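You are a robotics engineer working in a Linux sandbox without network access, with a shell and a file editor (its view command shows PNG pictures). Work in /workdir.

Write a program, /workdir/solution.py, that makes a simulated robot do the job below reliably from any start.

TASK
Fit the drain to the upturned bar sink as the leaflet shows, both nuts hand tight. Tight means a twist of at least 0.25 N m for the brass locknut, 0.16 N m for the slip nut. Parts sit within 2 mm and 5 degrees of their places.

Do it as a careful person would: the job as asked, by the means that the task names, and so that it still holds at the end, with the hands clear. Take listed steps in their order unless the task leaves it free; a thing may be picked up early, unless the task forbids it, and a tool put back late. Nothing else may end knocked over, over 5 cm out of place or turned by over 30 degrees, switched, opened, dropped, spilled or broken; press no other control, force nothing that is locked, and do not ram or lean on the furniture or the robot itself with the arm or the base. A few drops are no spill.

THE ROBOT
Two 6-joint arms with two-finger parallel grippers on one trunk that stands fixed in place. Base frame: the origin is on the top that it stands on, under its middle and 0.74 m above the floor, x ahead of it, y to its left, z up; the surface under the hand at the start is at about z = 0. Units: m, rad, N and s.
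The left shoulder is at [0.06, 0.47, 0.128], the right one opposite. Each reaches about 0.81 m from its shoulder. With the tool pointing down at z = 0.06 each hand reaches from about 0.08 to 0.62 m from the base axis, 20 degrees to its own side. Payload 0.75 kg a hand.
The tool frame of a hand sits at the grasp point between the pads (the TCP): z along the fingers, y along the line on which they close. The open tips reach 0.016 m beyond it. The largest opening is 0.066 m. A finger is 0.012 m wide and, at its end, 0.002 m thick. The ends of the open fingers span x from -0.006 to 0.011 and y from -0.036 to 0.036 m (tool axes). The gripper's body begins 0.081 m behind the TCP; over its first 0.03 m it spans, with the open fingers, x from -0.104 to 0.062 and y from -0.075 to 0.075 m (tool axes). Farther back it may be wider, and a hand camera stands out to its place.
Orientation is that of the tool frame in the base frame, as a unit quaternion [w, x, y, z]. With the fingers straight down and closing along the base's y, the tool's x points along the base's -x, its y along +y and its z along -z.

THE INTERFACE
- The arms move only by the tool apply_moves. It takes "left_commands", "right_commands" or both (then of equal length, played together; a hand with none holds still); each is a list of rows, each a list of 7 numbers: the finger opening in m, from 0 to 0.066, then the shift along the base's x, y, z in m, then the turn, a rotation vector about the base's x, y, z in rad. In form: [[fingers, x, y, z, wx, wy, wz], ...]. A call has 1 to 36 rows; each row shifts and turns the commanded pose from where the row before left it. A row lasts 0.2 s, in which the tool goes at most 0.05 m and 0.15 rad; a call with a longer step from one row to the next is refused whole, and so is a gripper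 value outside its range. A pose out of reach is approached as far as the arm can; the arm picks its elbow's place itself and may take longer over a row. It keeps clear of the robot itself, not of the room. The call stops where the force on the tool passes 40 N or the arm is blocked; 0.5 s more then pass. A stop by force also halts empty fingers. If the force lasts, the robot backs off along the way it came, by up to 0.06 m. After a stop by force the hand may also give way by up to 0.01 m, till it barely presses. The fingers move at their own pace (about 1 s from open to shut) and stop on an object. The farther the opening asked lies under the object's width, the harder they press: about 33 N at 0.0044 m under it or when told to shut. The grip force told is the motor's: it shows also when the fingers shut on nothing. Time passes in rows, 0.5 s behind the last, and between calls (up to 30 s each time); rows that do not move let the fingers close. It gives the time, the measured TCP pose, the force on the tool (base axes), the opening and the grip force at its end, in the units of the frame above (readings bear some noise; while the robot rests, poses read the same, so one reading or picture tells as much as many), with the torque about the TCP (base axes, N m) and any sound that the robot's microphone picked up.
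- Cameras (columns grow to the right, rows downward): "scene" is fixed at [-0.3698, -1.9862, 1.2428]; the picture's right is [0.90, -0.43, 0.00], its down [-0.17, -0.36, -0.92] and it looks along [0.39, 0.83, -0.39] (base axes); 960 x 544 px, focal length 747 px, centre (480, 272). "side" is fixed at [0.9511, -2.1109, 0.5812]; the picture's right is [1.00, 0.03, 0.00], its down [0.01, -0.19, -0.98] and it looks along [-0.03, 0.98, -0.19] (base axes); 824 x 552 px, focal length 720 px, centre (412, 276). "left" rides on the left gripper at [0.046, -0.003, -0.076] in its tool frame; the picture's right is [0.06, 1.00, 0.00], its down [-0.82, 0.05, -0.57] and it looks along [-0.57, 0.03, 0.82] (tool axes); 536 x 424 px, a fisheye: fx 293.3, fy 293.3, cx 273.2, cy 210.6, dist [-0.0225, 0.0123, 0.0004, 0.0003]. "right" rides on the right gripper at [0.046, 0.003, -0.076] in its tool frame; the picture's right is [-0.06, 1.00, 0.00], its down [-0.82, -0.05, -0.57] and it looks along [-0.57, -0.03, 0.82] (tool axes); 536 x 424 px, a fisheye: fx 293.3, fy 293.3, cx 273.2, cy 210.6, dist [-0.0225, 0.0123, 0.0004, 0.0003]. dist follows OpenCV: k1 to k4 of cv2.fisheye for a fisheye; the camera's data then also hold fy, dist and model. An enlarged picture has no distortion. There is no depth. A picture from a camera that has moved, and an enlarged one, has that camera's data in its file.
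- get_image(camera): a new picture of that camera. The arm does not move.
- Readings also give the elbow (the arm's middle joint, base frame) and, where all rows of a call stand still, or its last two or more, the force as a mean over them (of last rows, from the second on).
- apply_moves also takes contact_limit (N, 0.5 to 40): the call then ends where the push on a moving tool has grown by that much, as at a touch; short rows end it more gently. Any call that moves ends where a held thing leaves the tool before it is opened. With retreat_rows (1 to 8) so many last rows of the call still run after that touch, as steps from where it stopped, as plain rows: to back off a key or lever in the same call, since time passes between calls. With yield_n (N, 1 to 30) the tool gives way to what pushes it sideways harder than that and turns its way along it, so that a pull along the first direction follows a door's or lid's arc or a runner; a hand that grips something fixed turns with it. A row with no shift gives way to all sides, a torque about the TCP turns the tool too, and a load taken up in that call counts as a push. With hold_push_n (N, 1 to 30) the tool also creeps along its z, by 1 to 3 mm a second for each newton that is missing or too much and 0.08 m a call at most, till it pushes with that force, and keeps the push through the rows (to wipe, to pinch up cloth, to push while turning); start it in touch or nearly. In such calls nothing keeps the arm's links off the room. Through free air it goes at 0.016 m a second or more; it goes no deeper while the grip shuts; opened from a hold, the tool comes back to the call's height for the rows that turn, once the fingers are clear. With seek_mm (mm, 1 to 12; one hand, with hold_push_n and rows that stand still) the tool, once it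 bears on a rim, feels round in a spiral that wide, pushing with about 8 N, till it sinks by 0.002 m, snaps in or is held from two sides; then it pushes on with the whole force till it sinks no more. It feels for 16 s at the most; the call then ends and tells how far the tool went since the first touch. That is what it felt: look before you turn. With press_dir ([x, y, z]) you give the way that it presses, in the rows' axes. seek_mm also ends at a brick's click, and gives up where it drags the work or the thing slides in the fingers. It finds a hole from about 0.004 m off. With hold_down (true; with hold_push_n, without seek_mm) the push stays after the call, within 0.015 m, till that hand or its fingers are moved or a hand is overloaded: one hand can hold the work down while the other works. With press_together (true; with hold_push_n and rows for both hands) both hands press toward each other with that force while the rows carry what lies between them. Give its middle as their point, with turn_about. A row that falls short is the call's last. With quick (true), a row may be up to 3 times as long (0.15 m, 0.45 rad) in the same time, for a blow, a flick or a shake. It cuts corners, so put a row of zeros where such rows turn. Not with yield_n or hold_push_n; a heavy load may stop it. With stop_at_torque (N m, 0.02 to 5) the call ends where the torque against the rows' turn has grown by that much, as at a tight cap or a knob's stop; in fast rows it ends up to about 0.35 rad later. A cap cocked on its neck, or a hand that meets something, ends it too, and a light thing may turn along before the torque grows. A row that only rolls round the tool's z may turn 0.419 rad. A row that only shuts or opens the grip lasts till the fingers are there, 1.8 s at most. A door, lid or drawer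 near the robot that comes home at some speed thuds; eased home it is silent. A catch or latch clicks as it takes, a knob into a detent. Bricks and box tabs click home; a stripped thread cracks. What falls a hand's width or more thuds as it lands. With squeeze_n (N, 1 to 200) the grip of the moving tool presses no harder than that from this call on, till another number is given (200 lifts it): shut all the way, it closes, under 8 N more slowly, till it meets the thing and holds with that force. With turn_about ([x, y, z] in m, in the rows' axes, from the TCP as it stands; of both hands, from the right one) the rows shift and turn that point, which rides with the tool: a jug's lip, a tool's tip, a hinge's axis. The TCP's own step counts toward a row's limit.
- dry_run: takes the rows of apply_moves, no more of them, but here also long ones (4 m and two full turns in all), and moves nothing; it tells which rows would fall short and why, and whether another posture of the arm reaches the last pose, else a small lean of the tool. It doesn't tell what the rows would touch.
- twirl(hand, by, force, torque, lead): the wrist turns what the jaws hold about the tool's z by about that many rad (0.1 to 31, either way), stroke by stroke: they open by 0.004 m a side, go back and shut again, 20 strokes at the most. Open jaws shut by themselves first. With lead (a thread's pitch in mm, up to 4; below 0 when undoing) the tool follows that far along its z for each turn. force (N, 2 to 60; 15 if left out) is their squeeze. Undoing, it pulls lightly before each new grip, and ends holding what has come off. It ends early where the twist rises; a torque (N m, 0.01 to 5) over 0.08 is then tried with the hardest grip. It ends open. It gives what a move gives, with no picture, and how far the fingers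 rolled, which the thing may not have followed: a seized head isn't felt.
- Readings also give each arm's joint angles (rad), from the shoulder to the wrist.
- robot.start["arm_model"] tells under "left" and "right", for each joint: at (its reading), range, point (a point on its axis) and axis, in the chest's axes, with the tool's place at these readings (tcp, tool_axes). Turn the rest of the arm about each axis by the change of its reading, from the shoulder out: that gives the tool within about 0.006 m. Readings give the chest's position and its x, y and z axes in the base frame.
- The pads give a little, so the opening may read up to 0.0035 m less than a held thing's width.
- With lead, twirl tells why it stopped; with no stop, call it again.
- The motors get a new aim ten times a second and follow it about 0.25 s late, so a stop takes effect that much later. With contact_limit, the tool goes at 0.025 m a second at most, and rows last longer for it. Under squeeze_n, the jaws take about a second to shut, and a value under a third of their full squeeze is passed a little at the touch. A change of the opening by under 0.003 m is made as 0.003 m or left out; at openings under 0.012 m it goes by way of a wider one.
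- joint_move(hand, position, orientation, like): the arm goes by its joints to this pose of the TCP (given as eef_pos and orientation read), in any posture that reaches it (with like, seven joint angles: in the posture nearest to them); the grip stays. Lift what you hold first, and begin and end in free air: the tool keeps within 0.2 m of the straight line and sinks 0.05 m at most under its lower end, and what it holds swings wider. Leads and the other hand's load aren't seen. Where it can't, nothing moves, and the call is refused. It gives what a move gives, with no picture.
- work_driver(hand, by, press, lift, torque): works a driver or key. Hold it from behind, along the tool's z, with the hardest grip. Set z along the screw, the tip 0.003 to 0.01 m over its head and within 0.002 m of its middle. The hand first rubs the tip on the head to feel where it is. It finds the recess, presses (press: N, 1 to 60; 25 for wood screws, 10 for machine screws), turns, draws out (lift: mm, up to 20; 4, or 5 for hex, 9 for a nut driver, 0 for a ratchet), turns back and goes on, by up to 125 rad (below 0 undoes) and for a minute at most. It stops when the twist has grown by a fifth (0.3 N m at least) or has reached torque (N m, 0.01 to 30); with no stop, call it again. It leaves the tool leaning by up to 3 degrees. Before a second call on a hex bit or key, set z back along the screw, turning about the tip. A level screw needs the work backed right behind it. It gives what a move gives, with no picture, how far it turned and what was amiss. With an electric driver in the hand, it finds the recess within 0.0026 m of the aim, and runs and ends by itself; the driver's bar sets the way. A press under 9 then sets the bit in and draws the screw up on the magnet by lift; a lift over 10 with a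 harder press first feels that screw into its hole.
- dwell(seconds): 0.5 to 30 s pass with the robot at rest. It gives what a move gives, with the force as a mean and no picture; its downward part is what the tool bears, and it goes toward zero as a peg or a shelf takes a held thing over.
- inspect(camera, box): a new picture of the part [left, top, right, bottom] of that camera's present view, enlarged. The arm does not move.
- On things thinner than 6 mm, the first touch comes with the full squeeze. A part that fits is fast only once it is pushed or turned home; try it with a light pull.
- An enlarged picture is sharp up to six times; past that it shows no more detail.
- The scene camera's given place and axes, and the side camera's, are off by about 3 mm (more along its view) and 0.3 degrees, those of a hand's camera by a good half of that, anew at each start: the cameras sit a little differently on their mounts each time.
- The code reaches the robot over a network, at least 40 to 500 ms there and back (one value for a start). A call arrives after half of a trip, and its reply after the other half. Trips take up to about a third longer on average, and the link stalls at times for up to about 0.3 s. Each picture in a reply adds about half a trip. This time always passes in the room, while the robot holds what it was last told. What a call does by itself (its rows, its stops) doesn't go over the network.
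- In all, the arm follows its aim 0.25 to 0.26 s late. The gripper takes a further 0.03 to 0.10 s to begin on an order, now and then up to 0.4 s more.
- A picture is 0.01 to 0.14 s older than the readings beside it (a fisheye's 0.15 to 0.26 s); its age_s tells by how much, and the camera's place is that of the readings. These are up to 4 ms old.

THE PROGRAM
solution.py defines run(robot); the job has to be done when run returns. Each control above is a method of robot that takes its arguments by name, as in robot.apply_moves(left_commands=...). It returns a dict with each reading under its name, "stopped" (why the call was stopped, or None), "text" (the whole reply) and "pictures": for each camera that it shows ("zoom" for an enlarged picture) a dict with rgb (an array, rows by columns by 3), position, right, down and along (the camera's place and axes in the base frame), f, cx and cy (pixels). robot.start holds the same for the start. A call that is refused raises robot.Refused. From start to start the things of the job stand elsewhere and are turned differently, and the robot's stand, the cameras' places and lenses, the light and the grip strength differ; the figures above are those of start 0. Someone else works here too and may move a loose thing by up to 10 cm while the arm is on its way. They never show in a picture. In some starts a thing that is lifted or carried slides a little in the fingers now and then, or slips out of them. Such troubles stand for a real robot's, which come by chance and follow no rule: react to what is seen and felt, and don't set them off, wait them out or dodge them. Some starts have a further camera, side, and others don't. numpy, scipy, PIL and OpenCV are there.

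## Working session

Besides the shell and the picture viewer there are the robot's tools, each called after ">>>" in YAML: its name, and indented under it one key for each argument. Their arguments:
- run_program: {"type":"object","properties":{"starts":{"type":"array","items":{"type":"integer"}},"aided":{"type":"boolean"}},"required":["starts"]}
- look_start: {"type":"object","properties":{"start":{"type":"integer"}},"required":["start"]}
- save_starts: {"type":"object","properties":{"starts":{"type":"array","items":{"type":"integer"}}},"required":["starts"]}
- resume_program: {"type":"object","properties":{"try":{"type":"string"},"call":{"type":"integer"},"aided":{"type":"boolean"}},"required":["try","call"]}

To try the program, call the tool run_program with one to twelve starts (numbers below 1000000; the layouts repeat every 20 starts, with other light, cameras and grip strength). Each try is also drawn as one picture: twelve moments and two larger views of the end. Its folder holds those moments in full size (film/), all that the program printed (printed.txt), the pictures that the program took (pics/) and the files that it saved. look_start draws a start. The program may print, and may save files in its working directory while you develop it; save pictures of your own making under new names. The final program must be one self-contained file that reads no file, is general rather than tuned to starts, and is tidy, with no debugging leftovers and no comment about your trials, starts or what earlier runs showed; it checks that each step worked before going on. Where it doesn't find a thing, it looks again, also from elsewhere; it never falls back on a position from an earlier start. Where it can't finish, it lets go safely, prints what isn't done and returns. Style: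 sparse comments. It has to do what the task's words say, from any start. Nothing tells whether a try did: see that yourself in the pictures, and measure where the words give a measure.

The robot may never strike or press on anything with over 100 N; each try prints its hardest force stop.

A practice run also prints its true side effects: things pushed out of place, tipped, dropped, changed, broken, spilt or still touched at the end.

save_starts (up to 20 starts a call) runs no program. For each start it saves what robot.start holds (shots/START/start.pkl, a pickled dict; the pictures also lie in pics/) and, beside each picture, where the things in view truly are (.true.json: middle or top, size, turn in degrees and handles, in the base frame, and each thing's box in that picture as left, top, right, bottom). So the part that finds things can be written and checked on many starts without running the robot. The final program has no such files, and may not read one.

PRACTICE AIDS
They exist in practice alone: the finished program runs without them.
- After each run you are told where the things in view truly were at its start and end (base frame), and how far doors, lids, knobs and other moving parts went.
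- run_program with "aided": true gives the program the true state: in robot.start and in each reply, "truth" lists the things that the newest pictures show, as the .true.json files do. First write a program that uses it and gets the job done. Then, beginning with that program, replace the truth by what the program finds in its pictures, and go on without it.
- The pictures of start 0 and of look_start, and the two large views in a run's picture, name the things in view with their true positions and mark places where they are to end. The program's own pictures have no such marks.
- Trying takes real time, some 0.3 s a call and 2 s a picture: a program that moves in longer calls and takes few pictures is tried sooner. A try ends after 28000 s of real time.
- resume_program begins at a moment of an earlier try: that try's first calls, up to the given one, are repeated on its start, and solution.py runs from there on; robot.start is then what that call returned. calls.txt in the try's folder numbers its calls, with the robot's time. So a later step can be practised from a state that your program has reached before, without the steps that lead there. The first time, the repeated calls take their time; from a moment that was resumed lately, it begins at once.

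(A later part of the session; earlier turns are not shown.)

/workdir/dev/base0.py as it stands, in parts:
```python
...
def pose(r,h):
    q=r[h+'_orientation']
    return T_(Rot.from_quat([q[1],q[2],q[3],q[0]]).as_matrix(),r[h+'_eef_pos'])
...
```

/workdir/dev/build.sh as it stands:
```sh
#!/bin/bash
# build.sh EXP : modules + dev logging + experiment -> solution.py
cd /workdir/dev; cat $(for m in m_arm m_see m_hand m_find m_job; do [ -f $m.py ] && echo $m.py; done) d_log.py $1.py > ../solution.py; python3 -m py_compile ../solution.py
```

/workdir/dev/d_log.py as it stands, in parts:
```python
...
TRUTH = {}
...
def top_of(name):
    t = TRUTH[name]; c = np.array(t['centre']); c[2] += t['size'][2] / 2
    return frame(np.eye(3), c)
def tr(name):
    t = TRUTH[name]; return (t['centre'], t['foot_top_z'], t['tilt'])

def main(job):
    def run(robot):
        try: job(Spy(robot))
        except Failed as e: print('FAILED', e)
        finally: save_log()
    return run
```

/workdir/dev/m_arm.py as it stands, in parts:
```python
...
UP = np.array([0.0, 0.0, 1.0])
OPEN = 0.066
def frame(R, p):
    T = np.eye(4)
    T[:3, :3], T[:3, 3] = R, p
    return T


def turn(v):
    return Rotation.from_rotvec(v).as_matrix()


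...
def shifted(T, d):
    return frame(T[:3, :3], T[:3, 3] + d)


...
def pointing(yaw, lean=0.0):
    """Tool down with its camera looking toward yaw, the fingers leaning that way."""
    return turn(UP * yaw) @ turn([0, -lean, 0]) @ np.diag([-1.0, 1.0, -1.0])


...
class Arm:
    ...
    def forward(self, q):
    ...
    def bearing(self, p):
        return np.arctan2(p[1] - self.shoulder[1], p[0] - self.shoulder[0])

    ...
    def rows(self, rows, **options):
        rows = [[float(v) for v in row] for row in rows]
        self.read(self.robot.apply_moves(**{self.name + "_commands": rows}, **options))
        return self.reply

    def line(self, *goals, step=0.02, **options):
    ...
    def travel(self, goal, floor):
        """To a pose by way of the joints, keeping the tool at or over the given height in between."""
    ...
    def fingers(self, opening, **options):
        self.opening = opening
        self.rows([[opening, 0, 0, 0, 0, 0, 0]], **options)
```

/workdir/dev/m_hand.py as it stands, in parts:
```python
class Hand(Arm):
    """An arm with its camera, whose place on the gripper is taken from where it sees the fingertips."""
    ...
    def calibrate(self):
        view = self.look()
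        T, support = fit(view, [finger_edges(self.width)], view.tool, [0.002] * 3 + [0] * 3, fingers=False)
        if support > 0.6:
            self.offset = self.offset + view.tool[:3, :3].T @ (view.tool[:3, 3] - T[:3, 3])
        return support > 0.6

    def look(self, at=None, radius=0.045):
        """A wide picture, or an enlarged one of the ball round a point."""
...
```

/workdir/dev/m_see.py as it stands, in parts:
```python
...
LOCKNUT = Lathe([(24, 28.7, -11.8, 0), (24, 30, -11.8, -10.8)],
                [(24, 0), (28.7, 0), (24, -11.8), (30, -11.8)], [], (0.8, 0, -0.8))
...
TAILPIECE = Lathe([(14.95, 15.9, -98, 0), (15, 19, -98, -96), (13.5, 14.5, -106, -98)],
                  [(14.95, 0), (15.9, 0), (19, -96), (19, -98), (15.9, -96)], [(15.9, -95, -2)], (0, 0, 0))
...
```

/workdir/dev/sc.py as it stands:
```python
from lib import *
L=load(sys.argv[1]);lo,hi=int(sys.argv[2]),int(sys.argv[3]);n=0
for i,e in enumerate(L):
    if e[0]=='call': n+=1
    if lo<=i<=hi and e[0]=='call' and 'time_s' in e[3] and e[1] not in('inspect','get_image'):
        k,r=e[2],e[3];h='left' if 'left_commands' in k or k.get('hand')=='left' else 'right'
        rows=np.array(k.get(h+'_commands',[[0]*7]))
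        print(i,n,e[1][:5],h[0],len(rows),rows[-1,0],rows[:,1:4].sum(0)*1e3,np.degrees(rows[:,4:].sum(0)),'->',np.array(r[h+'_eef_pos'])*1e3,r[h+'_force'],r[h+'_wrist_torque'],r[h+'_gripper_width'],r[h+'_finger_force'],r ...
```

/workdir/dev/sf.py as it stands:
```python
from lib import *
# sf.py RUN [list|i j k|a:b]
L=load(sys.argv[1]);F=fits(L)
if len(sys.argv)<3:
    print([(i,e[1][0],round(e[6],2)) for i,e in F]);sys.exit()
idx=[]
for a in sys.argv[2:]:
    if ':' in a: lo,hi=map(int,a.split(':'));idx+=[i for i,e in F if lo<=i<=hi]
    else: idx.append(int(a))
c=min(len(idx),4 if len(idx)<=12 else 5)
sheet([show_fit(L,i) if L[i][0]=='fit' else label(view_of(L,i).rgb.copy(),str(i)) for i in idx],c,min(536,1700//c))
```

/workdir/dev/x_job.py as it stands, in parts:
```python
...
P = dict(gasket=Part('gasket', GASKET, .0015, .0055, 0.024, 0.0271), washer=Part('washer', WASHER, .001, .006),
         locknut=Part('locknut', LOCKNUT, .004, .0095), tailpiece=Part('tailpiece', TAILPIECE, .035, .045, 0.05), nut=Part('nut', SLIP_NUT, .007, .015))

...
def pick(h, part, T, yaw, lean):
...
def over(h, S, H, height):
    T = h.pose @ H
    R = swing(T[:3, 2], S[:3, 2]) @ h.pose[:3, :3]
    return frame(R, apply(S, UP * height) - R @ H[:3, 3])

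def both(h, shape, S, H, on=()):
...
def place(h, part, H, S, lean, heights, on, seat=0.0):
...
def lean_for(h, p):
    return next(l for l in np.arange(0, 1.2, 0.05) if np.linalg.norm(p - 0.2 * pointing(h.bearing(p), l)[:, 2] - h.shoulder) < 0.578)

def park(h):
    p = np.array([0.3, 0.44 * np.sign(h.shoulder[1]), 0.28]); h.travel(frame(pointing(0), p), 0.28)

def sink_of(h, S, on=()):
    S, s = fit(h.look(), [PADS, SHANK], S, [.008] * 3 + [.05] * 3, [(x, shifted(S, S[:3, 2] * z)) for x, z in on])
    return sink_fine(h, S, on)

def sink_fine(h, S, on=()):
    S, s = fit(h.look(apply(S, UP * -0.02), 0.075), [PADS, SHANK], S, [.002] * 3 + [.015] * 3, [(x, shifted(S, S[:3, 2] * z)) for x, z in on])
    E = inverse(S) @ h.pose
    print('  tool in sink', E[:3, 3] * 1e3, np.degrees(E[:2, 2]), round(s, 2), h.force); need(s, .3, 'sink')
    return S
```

View /workdir/runs/021_start4/film.png

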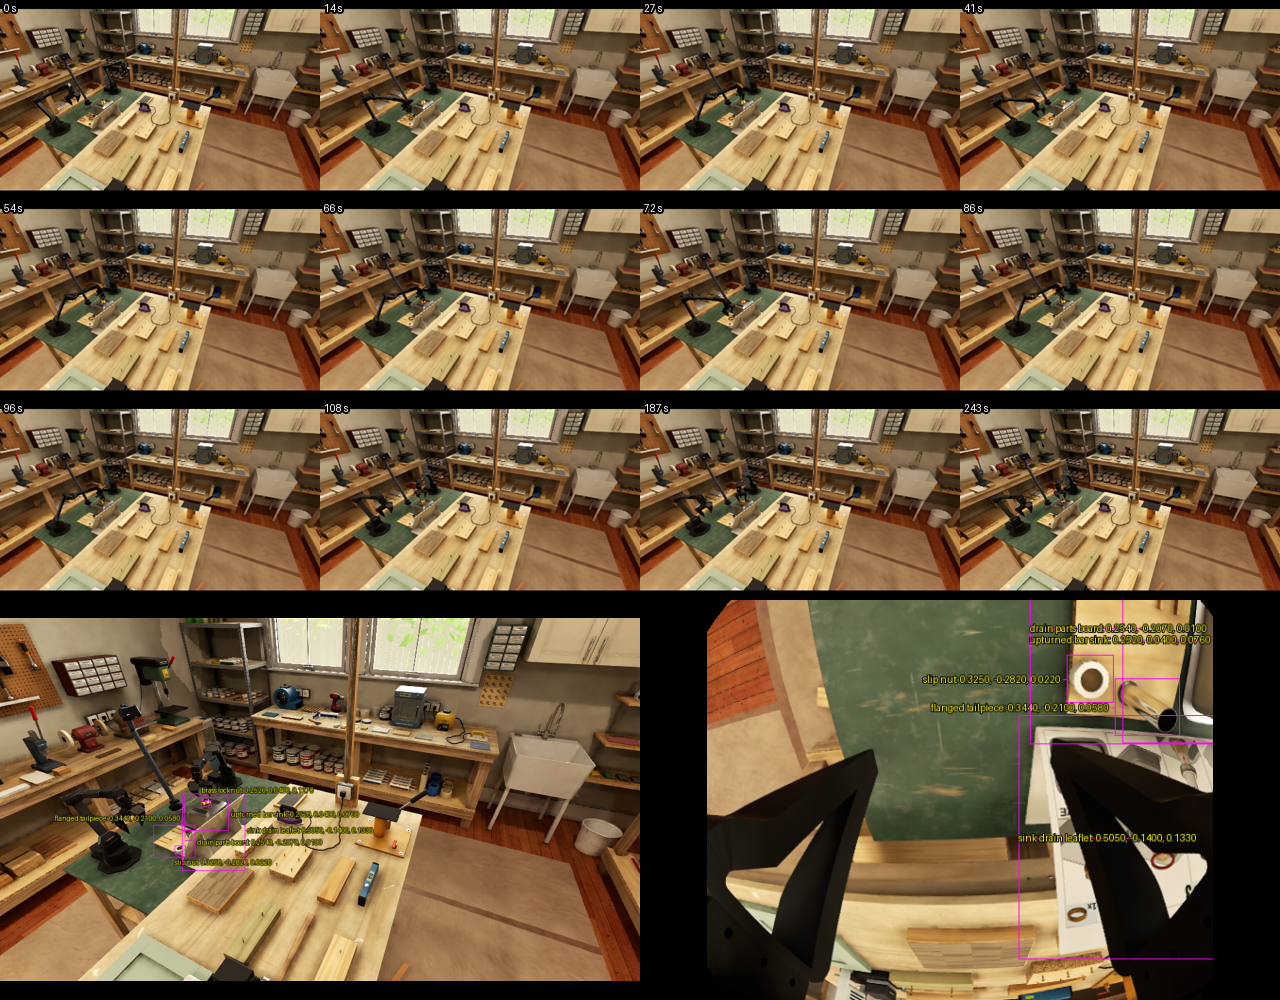

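```bash
cd /workdir/dev; python3 sc.py 021 20 60; python3 sf.py 021 20 36 40 44 48; cat x_job.py > e12.py; cat >> e12.py <<'EOF'

def roll(h, by, lead=0.0, step=0.4, **options):
    n = int(abs(by) / step) + 1
    z = h.forward(h.aim)[0][:3, 2]
    q = h.q[5]
    r = h.rows([[h.opening, *(z * lead * by / 6.283 / n), *(z * by / n)]] * n, **options)
    h.aim[5] += h.q[5] - q
    print('  roll', round(by, 2), round(h.q[5] - q, 3), r['time_s'], r['stopped'], r['left_wrist_torque'], r['left_force'], h.width, h.grip, h.pose[:3, 3] * 1e3)
    return r

def job(robot):
    R = Hand(robot, 'right'); L = Hand(robot, 'left')
    L.calibrate()
    p = np.array([0.25, 0.1, 0.25]); L.travel(frame(pointing(L.bearing(p)), p), 0.25); L.look()
    S = top_of('sink'); c = S[:3, 3]; yaw = L.bearing(c)
    on = [(LOCKNUT, -0.017)]
    L.line(frame(pointing(yaw), c + UP * 0.04))
    S = sink_of(L, S, on)
    def goal(z): return S @ frame(pointing(yaw), [0, 0, z + 0.016])
    for z in (0.01, -0.005, -0.012, -0.02, -0.026):
        L.line(goal(z), step=0.003); S = sink_fine(L, S, on)
    print(L.axes[5], L.q)
    for k in range(7):
        roll(L, L.q[5] - 2.9); S = sink_fine(L, S, on)
        L.fingers(0.0, squeeze_n=15)
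        r = roll(L, 5.8, 0.002, stop_at_torque=0.2)
        L.fingers(OPEN)
        S = sink_fine(L, S, on); print(tr('locknut'), TRUTH['locknut']['yaw'], TRUTH['sink']['yaw'], tr('sink'))
        if r['stopped']: break
run = main(job)
EOF
./build.sh e12
```

```text
21 8 apply l 6 0.066 [-2.4  -1.04 -1.76] [-2.08 -2.05 -8.63] -> [252.1  34.1 174.2] [5.2, -11.4, 2.5] [0.18, 0.07, 0.03] 0.066 0.0  
25 10 apply l 5 0.066 [ -0.32   0.25 -13.23] [ 0.07 -0.33 -0.53] -> [251.2  34.6 161.1] [4.7, -12.1, 3.4] [0.19, 0.15, 0.0] 0.066 0.1  
29 12 apply l 3 0.066 [ 0.08  0.24 -7.45] [-0.14  0.03  0.56] -> [250.8  35.4 152.6] [5.9, -13.5, 2.1] [0.18, 0.14, -0.02] 0.066 0.0  
33 14 apply l 3 0.066 [  0.65  -1.41 -22.39] [1.9  0.99 0.44] -> [251.   34.6 150.4] [0.5, -2.2, 4.6] [0.13, 0.11, -0.01] 0.066 0.0  
37 16 apply l 4 0.066 [  1.2    0.66 -10.83] [ 0.45  0.25 -0.19] -> [250.7  35.1 138.3] [0.5, -0.1, 2.7] [0.07, 0.06, 0.01] 0.066 0.1  
41 18 twirl l 1 0 [0. 0. 0.] [0. 0. 0.] -> [248.7  34.3 147.1] [-0.3, -0.7, 0.5] [-0.13, -0.04, 0.03] 0.066 0.0  {'hand': 'left', 'by': 6.3, 'force': 15, 'torque': 0.35, 'lead': 2.0}
45 20 twirl l 1 0 [0. 0. 0.] [0. 0. 0.] -> [246.4  32.1 147.8] [-0.3, -0.7, 5.9] [0.05, 0.0, -0.04] 0.048 13.0 the grip shut on nothing {'hand': 'left', 'by': 6.3, 'force': 15, 'torque': 0.35, 'lead': 2.0}
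49 22 apply l 30 0.066 [ 3.46  1.72 57.03] [ -4.41   0.77 168.36] -> [250.6  33.  185.4] [-1.5, 2.1, -4.6] [-0.23, -0.03, 0.0] 0.0658 0.1  
```

>>> resume_program:
  try: "020_start4"
  call: 102
  aided: true

```text
start 4: the program ran to its end; ended at 158 s after 42 calls; force stops 0; side effects: none; picture: runs/022_start4/film.png
truly, at the start (base frame, m): drain gasket middle [0.172, -0.156, 0.023], turned -92.0 degrees; friction washer middle [0.169, -0.252, 0.022], turned -92.0 degrees; flanged tailpiece middle [0.344, -0.21, 0.058], turned -92.0 degrees; brass locknut middle [0.25, -0.193, 0.019], turned -102.0 degrees; slip nut middle [0.325, -0.282, 0.022], turned -61.0 degrees; drain parts board middle [0.254, -0.207, 0.01], turned -92.0 degrees; sink drain leaflet middle [0.505, -0.14, 0.133], turned -91.0 degrees
truly, at the end (base frame, m): drain gasket middle [0.251, 0.04, 0.108], turned -156.0 degrees; friction washer middle [0.252, 0.039, 0.112], turned -151.0 degrees; flanged tailpiece middle [0.344, -0.21, 0.058], turned -92.0 degrees; brass locknut middle [0.252, 0.04, 0.121], turned 168.0 degrees; slip nut middle [0.325, -0.282, 0.022], turned -61.0 degrees; upturned bar sink middle [0.252, 0.04, 0.076], turned -90.0 degrees; drain parts board middle [0.254, -0.207, 0.01], turned -92.0 degrees; sink drain leaflet middle [0.505, -0.14, 0.133], turned -91.0 degrees
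  tool in sink [ 0.6  4.5 40.5] [-1.5  0.9] 0.81 [-5.  11.4 -4.6]
  tool in sink [ 0.2 -1.7 23.6] [ 0.1 -0.2] 0.79 [  6.  -12.7   3.8]
  tool in sink [ 0.9 -0.3 12.2] [-0.  -0.1] 0.81 [  4.3 -12.4   2.3]
  tool in sink [0.2 0.4 3.7] [ 0. -0.] 0.8 [  5.1 -12.2   2.1]
  tool in sink [ 0.1  0.2 -0.7] [ 0.1 -0.2] 0.81 [ 1.3 -0.9  3.8]
  tool in sink [ 0.  -1.  -8.9] [ 0.1 -0.1] 0.82 [-0.7  0.4  2.4]
[ 0. -0.  1.] [ 1.2  0.4  1.3 -0.   1.4 -0.1]
  roll -3.04 3.037 119.9 None [-0.2, -0.12, 0.03] [-5.4, 11.3, -2.6] 0.066 0.2 [248.4  36.9 135.9]
  tool in sink [ -1.7   3.9 -13.5] [-0.1  1.9] 0.8 [-5.4 11.3 -2.6]
  roll 5.8 -5.785 125.1 None [-0.26, -0.1, 0.07] [-5.7, 9.3, -0.8] 0.0576 12.1 [248.5  35.6 132. ]
  tool in sink [ -1.6   3.4 -17.2] [-0.8  2.2] 0.79 [-3.9  6.  -2.3]
([0.252, 0.04, 0.126], [0.119, 0.132], 0) -28.0 -90.0 ([0.252, 0.04, 0.076], [0.0, 0.151], 0)
  roll -5.8 5.795 130.0 None [-0.18, -0.16, -0.02] [-3.9, 10.0, -3.8] 0.066 0.0 [249.5  36.9 131.3]
  tool in sink [ -0.5   4.3 -18.7] [-0.   2.5] 0.78 [-3.9 10.  -3.8]
  roll 5.8 -5.788 135.3 None [0.02, -0.22, 0.07] [-3.4, 4.9, 0.6] 0.0574 15.0 [248.   35.7 129.5]
  tool in sink [ -2.7   3.4 -19.6] [-0.8  2.1] 0.77 [-2.6  6.1 -3.6]
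([0.252, 0.04, 0.124], [0.117, 0.13], 0) 1.0 -90.0 ([0.252, 0.04, 0.076], [0.0, 0.151], 0)
  roll -5.8 5.79 140.2 None [-0.13, -0.12, 0.02] [-3.8, 8.1, -3.1] 0.066 0.1 [248.8  37.3 128.7]
  tool in sink [ -1.2   4.5 -20.9] [-0.3  2.4] 0.79 [-3.8  8.1 -3.1]
  roll 5.8 -5.788 147.0 None [-0.25, -0.11, 0.05] [-5.8, 8.7, -1.4] 0.0574 15.0 [248.2  35.7 128.1]
  tool in sink [ -1.6   3.5 -21.2] [-0.8  2. ] 0.77 [-3.5  6.4 -2.5]
([0.252, 0.04, 0.122], [0.115, 0.128], 0) 31.0 -90.0 ([0.252, 0.04, 0.076], [0.0, 0.151], 0)
  roll -5.8 5.787 151.9 None [-0.06, -0.08, 0.0] [-3.3, 8.0, -2.4] 0.066 0.0 [249.4  37.1 128.8]
  tool in sink [  0.2   4.7 -20.7] [0.1 2.4] 0.81 [-3.3  8.  -2.4]
  roll 5.8 -3.942 156.6 stopped in row 11 (left hand): the torque grew by the amount asked; the commanded pose is now the measured one [0.27, 0.39, -0.09] [0.9, -1.0, 1.6] 0.0574 14.6 [248.6  33.  128.5]
  tool in sink [ -3.4  -1.7 -20.9] [-0.7  0.9] 0.85 [ 0.4 -0.8  0.2]
([0.252, 0.04, 0.121], [0.114, 0.127], 0) 168.0 -90.0 ([0.252, 0.04, 0.076], [0.0, 0.151], 0)
```

View /workdir/pics/m.png

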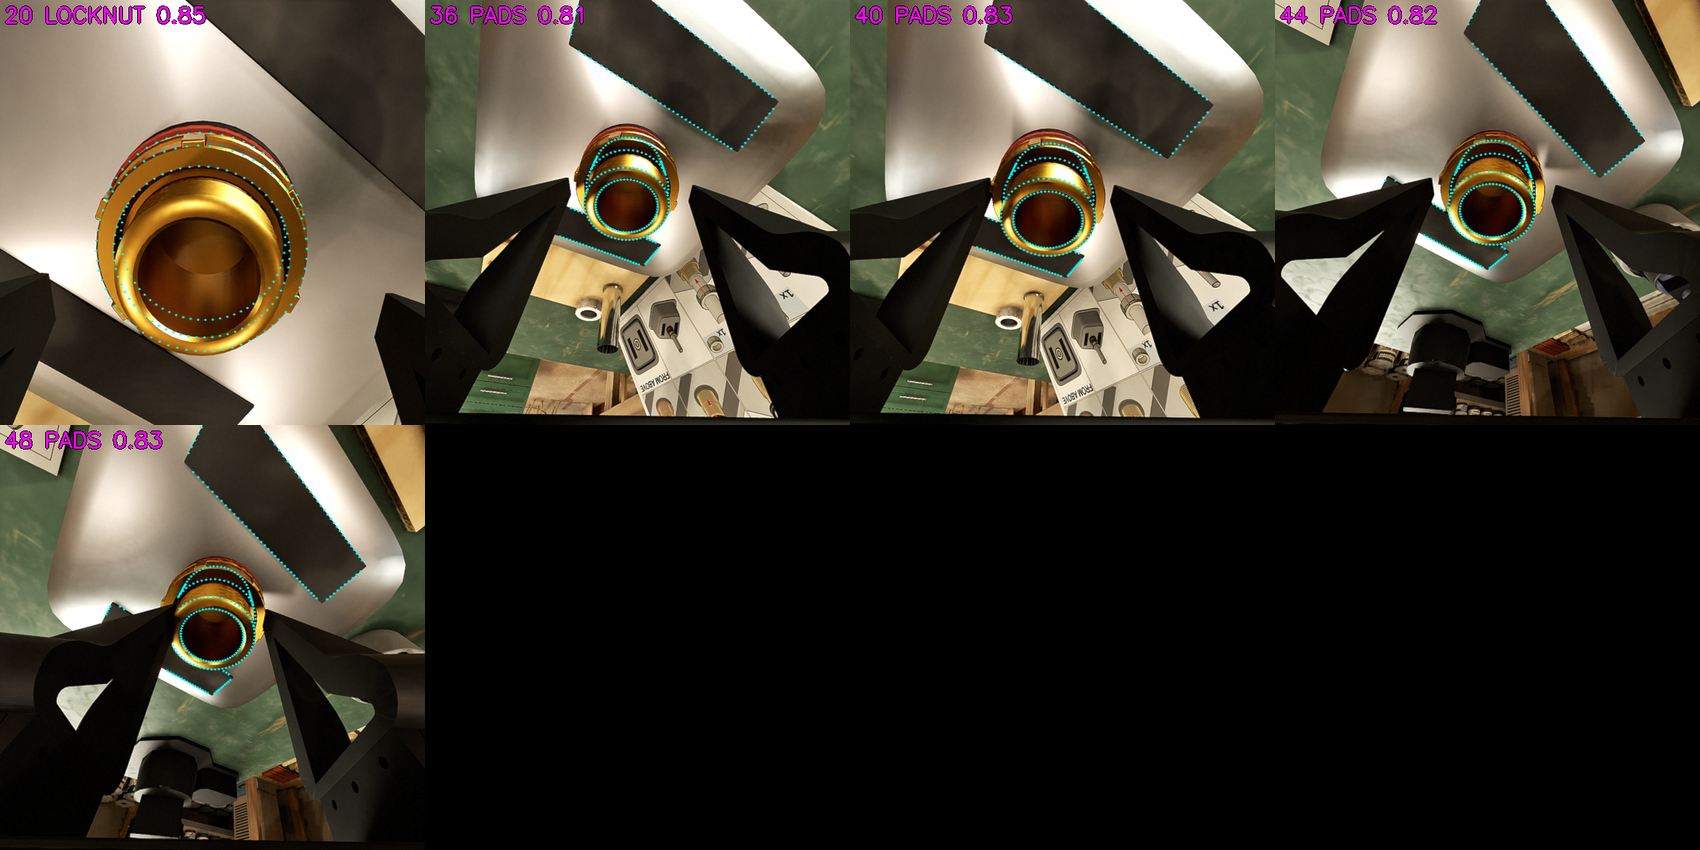

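```bash
cd /workdir/dev
tail -4 ../runs/022_start4/calls.txt; cat x_job.py > e13.py; cat >> e13.py <<'EOF'

def roll(h, by, lead=0.0, step=0.4, **options):
    n = int(abs(by) / step) + 1
    z = h.forward(h.aim)[0][:3, 2]
    q = h.q[5]
    r = h.rows([[h.opening, *(z * lead * by / 6.283 / n), *(z * by / n)]] * n, **options)
    h.aim[5] += h.q[5] - q
    print('  roll', round(by, 2), round(h.q[5] - q, 3), r['time_s'], r['stopped'], r['left_wrist_torque'], r['left_force'], h.width, h.grip, h.pose[:3, 3] * 1e3, r.get('sound'), end=' ')
    return r

def job(robot):
    R = Hand(robot, 'right'); L = Hand(robot, 'left')
    L.fingers(0.0, squeeze_n=200)
    for k in range(26):
        r = roll(L, 0.02 if k < 10 else 0.05); L.look()
        print(TRUTH['locknut']['yaw'], TRUTH['sink']['yaw'], TRUTH['locknut']['foot_top_z'], [l for l in r['text'].split('\n') if not l.startswith(('left','right','chest','time'))])
run = main(job)
EOF
./build.sh e13
```

```text
141 153.5 s apply_moves
142 156.6 s apply_moves
143 157.7 s apply_moves
144 157.8 s inspect
```

>>> resume_program:
  try: "022_start4"
  call: 144
  aided: true

```text
start 4: the program ran to its end; ended at 186 s after 55 calls; force stops 0; side effects: sink locknut is still touched; picture: runs/023_start4/film.png
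truly, at the start (base frame, m): drain gasket middle [0.172, -0.156, 0.023], turned -92.0 degrees; friction washer middle [0.169, -0.252, 0.022], turned -92.0 degrees; flanged tailpiece middle [0.344, -0.21, 0.058], turned -92.0 degrees; brass locknut middle [0.25, -0.193, 0.019], turned -102.0 degrees; slip nut middle [0.325, -0.282, 0.022], turned -61.0 degrees; drain parts board middle [0.254, -0.207, 0.01], turned -92.0 degrees; sink drain leaflet middle [0.505, -0.14, 0.133], turned -91.0 degrees
truly, at the end (base frame, m): drain gasket middle [0.251, 0.04, 0.108], turned -158.0 degrees; friction washer middle [0.251, 0.041, 0.112], turned -159.0 degrees; flanged tailpiece middle [0.344, -0.21, 0.058], turned -92.0 degrees; brass locknut middle [0.252, 0.04, 0.12], turned 111.0 degrees; slip nut middle [0.325, -0.282, 0.022], turned -61.0 degrees; upturned bar sink middle [0.252, 0.04, 0.076], turned -90.0 degrees; drain parts board middle [0.254, -0.207, 0.01], turned -92.0 degrees; sink drain leaflet middle [0.505, -0.14, 0.133], turned -91.0 degrees
.3, -7.0, 5.3] 0.0569 32.1 [248.2  33.  128.3] None 159.0 -90.0 [0.114, 0.127] []
  roll 0.02 -0.019 168.8 None [-0.49, -0.34, 0.11] [-1.3, 4.7, -0.8] 0.0569 31.9 [248.2  33.  128.3] None 158.0 -90.0 [0.114, 0.127] []
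  roll 0.02 -0.019 169.8 None [0.07, -0.13, 0.09] [1.1, -5.2, 3.1] 0.0569 32.2 [248.2  33.  128.3] None 157.0 -90.0 [0.114, 0.127] []
  roll 0.05 -0.056 170.9 None [-0.17, -0.21, 0.12] [-2.2, 4.8, -0.1] 0.0569 32.2 [248.2  33.1 128.4] None 154.0 -90.0 [0.114, 0.127] []
  roll 0.05 -0.044 171.9 None [-0.19, -0.29, 0.11] [-2.1, 1.1, 2.3] 0.0569 31.7 [248.2  33.2 128.3] None 151.0 -90.0 [0.114, 0.127] []
  roll 0.05 -0.054 172.9 None [-0.33, -0.39, 0.14] [-1.2, 1.3, 2.8] 0.0569 32.3 [248.2  33.2 128.3] None 148.0 -90.0 [0.114, 0.127] []
  roll 0.05 -0.054 173.9 None [-0.24, -0.36, 0.04] [-0.7, 0.3, 2.2] 0.0569 31.8 [248.1  33.2 128.3] None 145.0 -90.0 [0.114, 0.127] []
  roll 0.05 -0.048 174.9 None [-0.09, -0.13, 0.08] [-0.3, 0.0, 2.5] 0.0569 31.5 [248.1  33.5 128.2] None 143.0 -90.0 [0.114, 0.127] []
  roll 0.05 -0.05 175.9 None [-0.58, -0.33, 0.05] [-4.0, 8.2, -2.4] 0.0569 31.3 [248.   33.6 128.2] None 140.0 -90.0 [0.114, 0.127] []
  roll 0.05 -0.057 176.9 None [-0.03, -0.28, 0.01] [-0.4, 0.6, 2.1] 0.0569 31.7 [248.1  33.7 128.2] None 137.0 -90.0 [0.114, 0.127] []
  roll 0.05 -0.047 177.9 None [0.15, 0.0, 0.06] [0.0, -0.4, 2.0] 0.0569 32.4 [248.   33.7 128.2] None 134.0 -90.0 [0.114, 0.127] []
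  roll 0.05 -0.049 178.9 None [-0.36, -0.24, 0.14] [-3.6, 7.3, -1.2] 0.0571 31.9 [248.   33.8 128.2] None 131.0 -90.0 [0.114, 0.127] []
  roll 0.05 -0.045 179.9 None [0.11, -0.05, 0.12] [0.2, 0.0, 2.5] 0.0571 32.2 [248.   33.9 128.2] None 129.0 -90.0 [0.114, 0.127] []
  roll 0.05 -0.06 181.0 None [-0.47, -0.28, 0.07] [-5.8, 11.6, -1.1] 0.0571 31.6 [248.   34.  128.3] None 125.0 -90.0 [0.114, 0.127] []
  roll 0.05 -0.045 182.0 None [0.04, -0.06, 0.08] [-2.3, 5.5, 0.5] 0.0571 32.2 [247.9  34.1 128.3] None 123.0 -90.0 [0.114, 0.127] []
  roll 0.05 -0.051 183.0 None [0.15, 0.01, 0.12] [-2.6, 6.2, 0.8] 0.0571 31.6 [247.8  34.1 128.4] None 120.0 -90.0 [0.114, 0.127] []
  roll 0.05 -0.05 184.0 None [0.21, 0.06, 0.06] [-2.7, 5.7, 0.3] 0.0569 32.0 [247.9  34.2 128.4] None 117.0 -90.0 [0.114, 0.127] []
  roll 0.05 -0.05 185.0 None [0.23, 0.01, 0.1] [-2.4, 5.4, -0.7] 0.0569 32.3 [247.8  34.3 128.4] None 114.0 -90.0 [0.114, 0.127] []
  roll 0.05 -0.051 186.0 None [0.15, -0.05, 0.1] [-4.0, 5.8, -0.1] 0.0569 31.5 [247.8  34.3 128.4] None 111.0 -90.0 [0.114, 0.127] []
```

```bash
cd /workdir/dev; sed -i 's/for k in range(26):/for k in range(24):/; s/roll(L, 0.02 if k < 10 else 0.05)/roll(L, 0.15)/; s/    L.fingers(0.0, squeeze_n=200)/    L.fingers(OPEN); roll(L, L.q[5] - 2.0); L.fingers(0.0, squeeze_n=200)/' e13.py; sed -i "s/r\['time_s'\], r\['stopped'\], r\['left_wrist_torque'\], r\['left_force'\], h.width, h.grip, h.pose\[:3, 3\] \* 1e3, r.get('sound')/r['left_wrist_torque'][2], h.width/" e13.py; ./build.sh e13; tail -1 ../runs/023_start4/calls.txt
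```

```text
199 186.1 s get_image
```

>>> resume_program:
  try: "023_start4"
  call: 199
  aided: true

```text
start 4: the program ran to its end; ended at 217 s after 52 calls; force stops 0; side effects: sink locknut is still touched; picture: runs/024_start4/film.png
truly, at the start (base frame, m): drain gasket middle [0.172, -0.156, 0.023], turned -92.0 degrees; friction washer middle [0.169, -0.252, 0.022], turned -92.0 degrees; flanged tailpiece middle [0.344, -0.21, 0.058], turned -92.0 degrees; brass locknut middle [0.25, -0.193, 0.019], turned -102.0 degrees; slip nut middle [0.325, -0.282, 0.022], turned -61.0 degrees; drain parts board middle [0.254, -0.207, 0.01], turned -92.0 degrees; sink drain leaflet middle [0.505, -0.14, 0.133], turned -91.0 degrees
truly, at the end (base frame, m): drain gasket middle [0.251, 0.036, 0.107], turned -159.0 degrees; friction washer middle [0.251, 0.036, 0.111], turned -160.0 degrees; flanged tailpiece middle [0.344, -0.21, 0.058], turned -92.0 degrees; brass locknut middle [0.252, 0.035, 0.119], turned -59.0 degrees; slip nut middle [0.325, -0.282, 0.022], turned -61.0 degrees; upturned bar sink middle [0.252, 0.035, 0.076], turned -91.0 degrees; drain parts board middle [0.254, -0.207, 0.01], turned -92.0 degrees; sink drain leaflet middle [0.505, -0.14, 0.133], turned -91.0 degrees
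  roll -4.04 4.016 0.0 0.066   roll 0.15 -0.136 0.05 0.0574 103.0 -90.0 [0.114, 0.127] []
  roll 0.15 -0.147 0.08 0.0574 95.0 -90.0 [0.114, 0.127] []
  roll 0.15 -0.154 0.05 0.0574 86.0 -90.0 [0.114, 0.127] []
  roll 0.15 -0.146 0.06 0.0574 77.0 -90.0 [0.114, 0.127] []
  roll 0.15 -0.149 0.05 0.0574 69.0 -90.0 [0.114, 0.127] []
  roll 0.15 -0.148 0.14 0.0571 60.0 -90.0 [0.114, 0.127] []
  roll 0.15 -0.146 0.05 0.0571 51.0 -90.0 [0.114, 0.127] []
  roll 0.15 -0.148 0.1 0.0571 43.0 -90.0 [0.113, 0.126] []
  roll 0.15 -0.145 0.06 0.0571 34.0 -90.0 [0.113, 0.126] []
  roll 0.15 -0.152 0.1 0.0571 25.0 -90.0 [0.113, 0.126] []
  roll 0.15 -0.15 0.1 0.0571 16.0 -90.0 [0.113, 0.126] []
  roll 0.15 -0.15 0.1 0.0569 8.0 -90.0 [0.113, 0.126] []
  roll 0.15 -0.148 0.05 0.0557 -1.0 -90.0 [0.113, 0.126] []
  roll 0.15 -0.146 0.07 0.0557 -10.0 -90.0 [0.113, 0.126] []
  roll 0.15 -0.154 0.08 0.0557 -19.0 -90.0 [0.113, 0.126] []
  roll 0.15 -0.142 0.13 0.0557 -27.0 -90.0 [0.113, 0.126] []
  roll 0.15 -0.154 0.08 0.0557 -36.0 -90.0 [0.113, 0.126] []
  roll 0.15 -0.15 0.15 0.0557 -45.0 -90.0 [0.113, 0.126] []
  roll 0.15 -0.129 0.39 0.0557 -52.0 -90.0 [0.113, 0.126] []
  roll 0.15 -0.124 0.87 0.0559 -57.0 -90.0 [0.113, 0.126] []
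  roll 0.15 -0.181 0.42 0.0557 -58.0 -90.0 [0.113, 0.126] []
  roll 0.15 -0.142 0.52 0.0547 -59.0 -91.0 [0.113, 0.126] []
  roll 0.15 -0.185 0.07 0.0521 -59.0 -91.0 [0.113, 0.126] []
  roll 0.15 -0.139 0.22 0.0492 -59.0 -91.0 [0.113, 0.126] []
```

```bash
cd /workdir/dev
cat x_job.py > e14.py; cat >> e14.py <<'EOF'

def job(robot):
    R = Hand(robot, 'right'); L = Hand(robot, 'left')
    L.fingers(OPEN); L.line(shifted(L.pose, UP * 0.08)); L.look(); park(L)
    R.calibrate(); R.look()
    S = top_of('sink'); lean = lean_for(R, S[:3, 3] + UP * 0.08); print('lean', np.degrees(lean))
    part = P['tailpiece']; T = top_of('tailpiece')
    H = pick(R, part, T, R.bearing(T[:3, 3]), lean)
    on = [(LOCKNUT, -0.025)]
    S = place(R, part, H, S, lean, (0.02, 0.012, 0.005, 0.002), on)
    print(tr('tailpiece'), tr('sink'))
    for z in (-0.001, -0.004, -0.007, -0.009):
        R.line(over(R, S, H, z - TAILPIECE.foot), step=0.002); S, H, E = both(R, TAILPIECE, S, H, on); print(tr('tailpiece'))
    R.fingers(0.05); R.line(shifted(R.pose, UP * 0.06)); R.look(); print(tr('tailpiece'))
run = main(job)
EOF
./build.sh e14;  tail -1 ../runs/024_start4/calls.txt
```

```text
251 216.7 s get_image
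```

>>> resume_program:
  try: "024_start4"
  call: 243
  aided: true

```text
start 4: the program ran to its end; ended at 235 s after 22 calls; force stops 0; side effects: sink tailpiece is still touched; picture: runs/025_start4/film.png
truly, at the start (base frame, m): drain gasket middle [0.172, -0.156, 0.023], turned -92.0 degrees; friction washer middle [0.169, -0.252, 0.022], turned -92.0 degrees; flanged tailpiece middle [0.344, -0.21, 0.058], turned -92.0 degrees; brass locknut middle [0.25, -0.193, 0.019], turned -102.0 degrees; slip nut middle [0.325, -0.282, 0.022], turned -61.0 degrees; drain parts board middle [0.254, -0.207, 0.01], turned -92.0 degrees; sink drain leaflet middle [0.505, -0.14, 0.133], turned -91.0 degrees
truly, at the end (base frame, m): drain gasket middle [0.251, 0.04, 0.107], turned -158.0 degrees; friction washer middle [0.251, 0.041, 0.111], turned -159.0 degrees; flanged tailpiece middle [0.345, -0.211, 0.097], turned -92.0 degrees; brass locknut middle [0.252, 0.04, 0.119], turned -57.0 degrees; slip nut middle [0.325, -0.282, 0.022], turned -61.0 degrees; drain parts board middle [0.254, -0.207, 0.01], turned -92.0 degrees; sink drain leaflet middle [0.505, -0.14, 0.133], turned -91.0 degrees; upturned bar sink middle [0.252, 0.04, 0.076], turned -90.0 degrees; rail with tacked veneer middle [0.78, -0.15, 0.163], turned -90.0 degrees
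lean 14.32394487827058
  aim [  0.8   1.  -82.6] [ 1.   0.6 -0.2] 0.78
  aim [ -1.1   1.1 -64.3] [0.4 0.1 0.4] 0.74
  aim [ -2.1   0.4 -50.5] [-0.1  0.3 -0.1] 0.74
  down 1 [-0.1  0.  -0.1] [1.  1.2 4.2]
  held [ -5.9  -0.2 -30.8] [-13.6   0.2] 0.67 w 0.0305 f 9.7
FAILED the right arm cannot reach there
```

```bash
cd /workdir/dev; sed -i 's/lean_for(R, S\[:3, 3\] + UP \* 0.08)/lean_for(R, S[:3, 3] + UP * 0.105)/' e14.py; ./build.sh e14
```

```text
(no output)
```

>>> resume_program:
  try: "024_start4"
  call: 243
  aided: true

```text
start 4: the program ran to its end; ended at 235 s after 22 calls; force stops 0; side effects: sink tailpiece is still touched; picture: runs/026_start4/film.png
truly, at the start (base frame, m): drain gasket middle [0.172, -0.156, 0.023], turned -92.0 degrees; friction washer middle [0.169, -0.252, 0.022], turned -92.0 degrees; flanged tailpiece middle [0.344, -0.21, 0.058], turned -92.0 degrees; brass locknut middle [0.25, -0.193, 0.019], turned -102.0 degrees; slip nut middle [0.325, -0.282, 0.022], turned -61.0 degrees; drain parts board middle [0.254, -0.207, 0.01], turned -92.0 degrees; sink drain leaflet middle [0.505, -0.14, 0.133], turned -91.0 degrees
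truly, at the end (base frame, m): drain gasket middle [0.251, 0.04, 0.107], turned -158.0 degrees; friction washer middle [0.251, 0.041, 0.111], turned -159.0 degrees; flanged tailpiece middle [0.343, -0.21, 0.069], turned -93.0 degrees; brass locknut middle [0.252, 0.04, 0.119], turned -57.0 degrees; slip nut middle [0.325, -0.282, 0.022], turned -61.0 degrees; drain parts board middle [0.253, -0.207, 0.01], turned -92.0 degrees; sink drain leaflet middle [0.505, -0.14, 0.133], turned -91.0 degrees; upturned bar sink middle [0.252, 0.04, 0.076], turned -90.0 degrees; rail with tacked veneer middle [0.78, -0.15, 0.163], turned -90.0 degrees
lean 20.053522829578814
  aim [  0.8   1.2 -82.7] [ 0.9  0.7 -0.1] 0.75
  aim [ -1.6   0.6 -64. ] [0.3 0.1 0.2] 0.72
  aim [ -1.3   1.1 -50. ] [-0.1 -0.2  0.3] 0.7
  down 1 [ 1.5 -1.3 -0.7] [0.3 1.9 4.1]
  held [ -8.3  -0.1 -27.5] [-21.3  -0.3] 0.23 w 0.0305 f 9.7
FAILED held 0.23
```

```bash
cd /workdir/dev; python3 sf.py 026; python3 sf.py 026 10:60; python3 sc.py 026 20 60; python3 sc.py 025 20 60
```

```text
[(12, None, 0.95), (19, 'TAILPIECE', 0.61), (22, 'TAILPIECE', 0.75), (26, 'TAILPIECE', 0.72), (30, 'TAILPIECE', 0.7), (36, 'TAILPIECE', 0.69), (41, 'TAILPIECE', 0.23)]
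23 11 apply r 1 0.05 [  3.    -0.6  -19.73] [ 0.94  0.66 -0.4 ] -> [ 346.3 -210.5  147.7] [0.3, 0.4, 4.1] [-0.18, 0.16, 0.0] 0.0499 0.0  
27 13 apply r 1 0.05 [ -0.6   -0.1  -13.04] [0.25 0.09 0.19] -> [ 346.  -211.1  134. ] [0.0, 0.5, 4.9] [-0.25, 0.14, 0.02] 0.0499 0.0  
31 15 apply r 6 0.05 [ -2.62   1.61 -41.95] [-0.07 -0.24  0.49] -> [ 343.6 -209.6   91.7] [1.0, 1.1, 4.6] [-0.22, 0.13, 0.02] 0.0499 0.1  
32 16 apply r 2 0.05 [ 1.34 -0.73 -4.03] [-0.38 -0.27 -0.35] -> [ 344.7 -210.1   86.9] [0.6, 0.8, 5.4] [-0.17, 0.22, 0.0] 0.0499 0.1  
33 17 apply r 2 0.05 [-0.28  0.35 -3.01] [ 0.11  0.42 -0.37] -> [ 343.2 -208.7   84.6] [0.3, 1.9, 4.1] [-0.24, 0.12, 0.05] 0.0499 0.0  
37 19 apply r 1 0.0 [0. 0. 0.] [0. 0. 0.] -> [ 343.8 -209.1   83.3] [-0.8, -0.2, 2.8] [0.1, -0.09, -0.04] 0.0305 10.1  {'squeeze_n': 12}
38 20 apply r 5 0.0 [ 3.91  0.14 55.7 ] [ 1.35 -1.77 -0.13] -> [ 344.8 -209.5  121.2] [-0.3, -0.6, -6.7] [0.2, -0.13, 0.0] 0.0305 9.7  
23 11 apply r 1 0.05 [  2.9   -0.84 -19.61] [ 1.01  0.58 -0.41] -> [ 346.5 -210.2  147.6] [0.9, 1.8, 4.0] [-0.21, 0.14, 0.01] 0.0499 0.2  
27 13 apply r 1 0.05 [ -0.21   0.42 -13.32] [0.39 0.12 0.32] -> [ 346.8 -209.4  133.7] [0.8, 0.9, 4.1] [-0.2, 0.16, -0.03] 0.0499 0.2  
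31 15 apply r 6 0.05 [ -3.37   0.97 -42.41] [-0.14  0.24  0.06] -> [ 343.1 -208.3   90.7] [0.4, 1.9, 4.5] [-0.22, 0.13, 0.02] 0.0499 0.1  
32 16 apply r 2 0.05 [ 1.95 -1.12 -4.07] [-0.51 -0.17 -0.25] -> [ 344.1 -209.    86.2] [-0.1, 1.4, 5.2] [-0.16, 0.23, -0.01] 0.0499 0.1  
33 17 apply r 2 0.05 [ 0.61 -0.03 -3.01] [ 0.17 -0.18 -0.31] -> [ 344.8 -209.    83.3] [1.0, 1.2, 4.2] [-0.14, 0.24, -0.02] 0.0499 0.1  
37 19 apply r 1 0.0 [0. 0. 0.] [0. 0. 0.] -> [ 345.3 -209.7   81. ] [0.2, 1.4, 6.3] [-0.16, 0.29, -0.03] 0.0305 10.1  {'squeeze_n': 12}
38 20 apply r 5 0.0 [ 3.49  0.39 55.74] [ 1.4  -1.74 -0.11] -> [ 346.3 -210.5  120.1] [-0.7, -0.4, -6.6] [0.13, -0.2, 0.01] 0.0305 9.7  
```

View /workdir/pics/m.png

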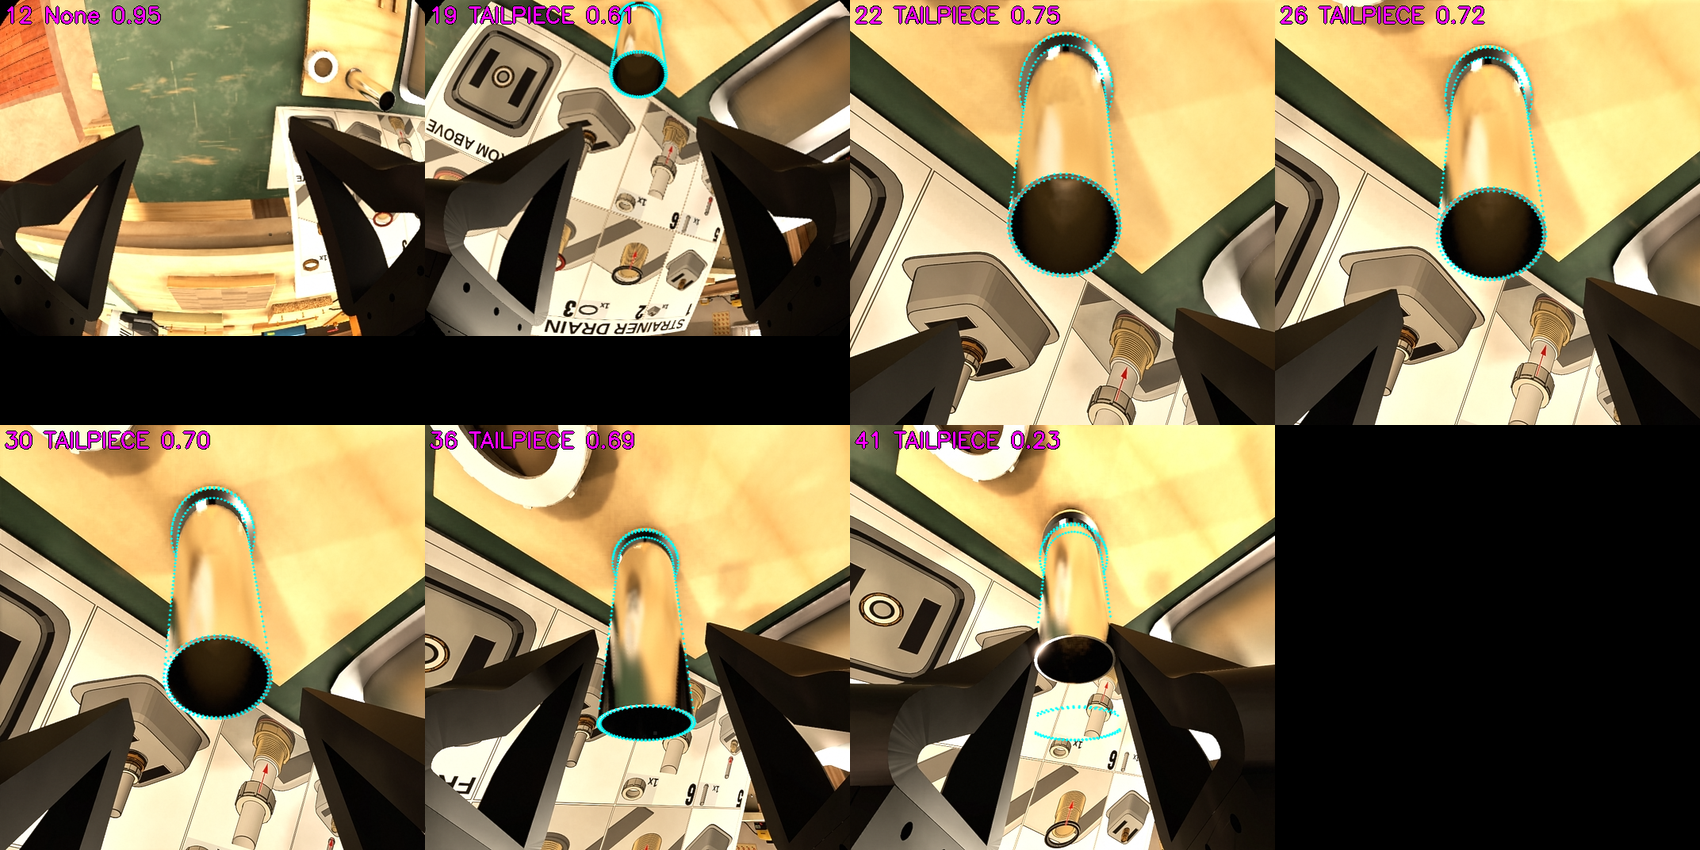

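```bash
cd /workdir/dev; sed -i "s/tailpiece=Part('tailpiece', TAILPIECE, .035, .045, 0.05)/tailpiece=Part('tailpiece', TAILPIECE, .05, .06, 0.05, squeeze=25)/" e14.py x_job.py; ./build.sh e14
```

```text
(no output)
```

>>> resume_program:
  try: "024_start4"
  call: 243
  aided: true

```text
start 4: the program ran to its end; ended at 257 s after 48 calls; force stops 0; side effects: none; picture: runs/027_start4/film.png
truly, at the start (base frame, m): drain gasket middle [0.172, -0.156, 0.023], turned -92.0 degrees; friction washer middle [0.169, -0.252, 0.022], turned -92.0 degrees; flanged tailpiece middle [0.344, -0.21, 0.058], turned -92.0 degrees; brass locknut middle [0.25, -0.193, 0.019], turned -102.0 degrees; slip nut middle [0.325, -0.282, 0.022], turned -61.0 degrees; drain parts board middle [0.254, -0.207, 0.01], turned -92.0 degrees; sink drain leaflet middle [0.505, -0.14, 0.133], turned -91.0 degrees
truly, at the end (base frame, m): drain gasket middle [0.251, 0.04, 0.107], turned -158.0 degrees; friction washer middle [0.251, 0.041, 0.111], turned -159.0 degrees; flanged tailpiece middle [0.252, 0.039, 0.197], turned -66.0 degrees; brass locknut middle [0.252, 0.04, 0.119], turned -57.0 degrees; slip nut middle [0.324, -0.282, 0.022], turned -61.0 degrees; upturned bar sink middle [0.252, 0.04, 0.076], turned -90.0 degrees; sink drain leaflet middle [0.505, -0.14, 0.133], turned -91.0 degrees; drain parts board middle [0.252, -0.207, 0.01], turned -92.0 degrees
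lean 20.053522829578814
  aim [  0.8   1.2 -97.9] [ 0.9  0.7 -0.1] 0.74
  aim [ -2.    0.3 -77.5] [0.2 0.2 0.1] 0.72
  aim [ -1.5   0.3 -66.1] [-0.2 -0.3  0. ] 0.71
  down 1 [ 0.6 -0.5  0.6] [-0.8  0.9  3.4]
  held [-15.3   0.4 -42.5] [-20.3   0.8] 0.79 w 0.0302 f 24.2
  held [-16.8   0.4 -41.4] [-20.6   0.8] 0.84 w 0.0302 f 23.9
  sink [251.4  37.7 152.6] [-0.1  0.6 -0.1] 0.75
  rel [ -0.9   2.9 122.2] [-0.3  1. ] 0.69 0.71 H [-15.9   0.4 -40.8] S [251.8  37.2 152.5] [ 5.1 15.9  5.3]
  rel [ -0.1  -0.3 117.4] [-0.3  0. ] 0.69 0.72 H [-15.4   0.1 -40.9] S [251.9  37.  152.4] [ 5.5 15.5  5.3]
  rel [ -1.7  -0.3 112. ] [-0.3 -0.4] 0.66 0.8 H [-15.1   0.4 -40.6] S [252.1  37.1 151.5] [ 5.4 14.9  3.6]
   nudge  rel [  0.5  -0.7 110.3] [-0.9 -0.8] 0.65 0.74 H [-15.   -0.  -41.3] S [252.4  37.2 152.5] [ 4.8 15.7  4.6]
  rel [ -1.2  -1.7 110.8] [-0.4 -0.7] 0.65 0.79 H [-14.7   0.4 -41.5] S [251.3  37.2 152.9] [ -5.3 -12.1  -7.1]
   nudge  rel [ -0.5   0.3 110.2] [-0.8 -1.4] 0.64 0.7 H [-14.8   0.5 -41.6] S [252.3  37.6 152.5] [1.2 3.2 3.1]
([0.252, 0.04, 0.208], [0.153, 0.262], 2) ([0.252, 0.04, 0.076], [0.0, 0.151], 0)
  rel [ -0.   -0.7 108.3] [-0.5 -0.6] 0.65 0.77 H [-15.    0.3 -41.6] S [252.2  37.3 152.5] [-0.3  2.1  3.8]
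([0.252, 0.038, 0.205], [0.151, 0.26], 1)
  rel [  0.3  -0.7 102.1] [-0.1 -0.5] 0.65 0.79 H [-14.7   0.6 -41.5] S [252.4  37.6 152.5] [1.7 4.4 4.8]
([0.252, 0.038, 0.199], [0.145, 0.254], 1)
  rel [ 0.2 -0.5 99.9] [-0.1 -0.4] 0.72 0.77 H [-14.5   0.8 -41.6] S [252.5  37.5 152.8] [ -5.4 -12.   -2.6]
([0.252, 0.039, 0.197], [0.143, 0.251], 1)
  rel [-0.1 -0.4 99.8] [-0.4 -0.4] 0.72 0.76 H [-14.1   0.8 -41.5] S [252.5  37.4 152.6] [ -4.4 -10.9  -1.6]
([0.252, 0.039, 0.197], [0.143, 0.251], 0)
([0.252, 0.039, 0.197], [0.143, 0.251], 0)
```

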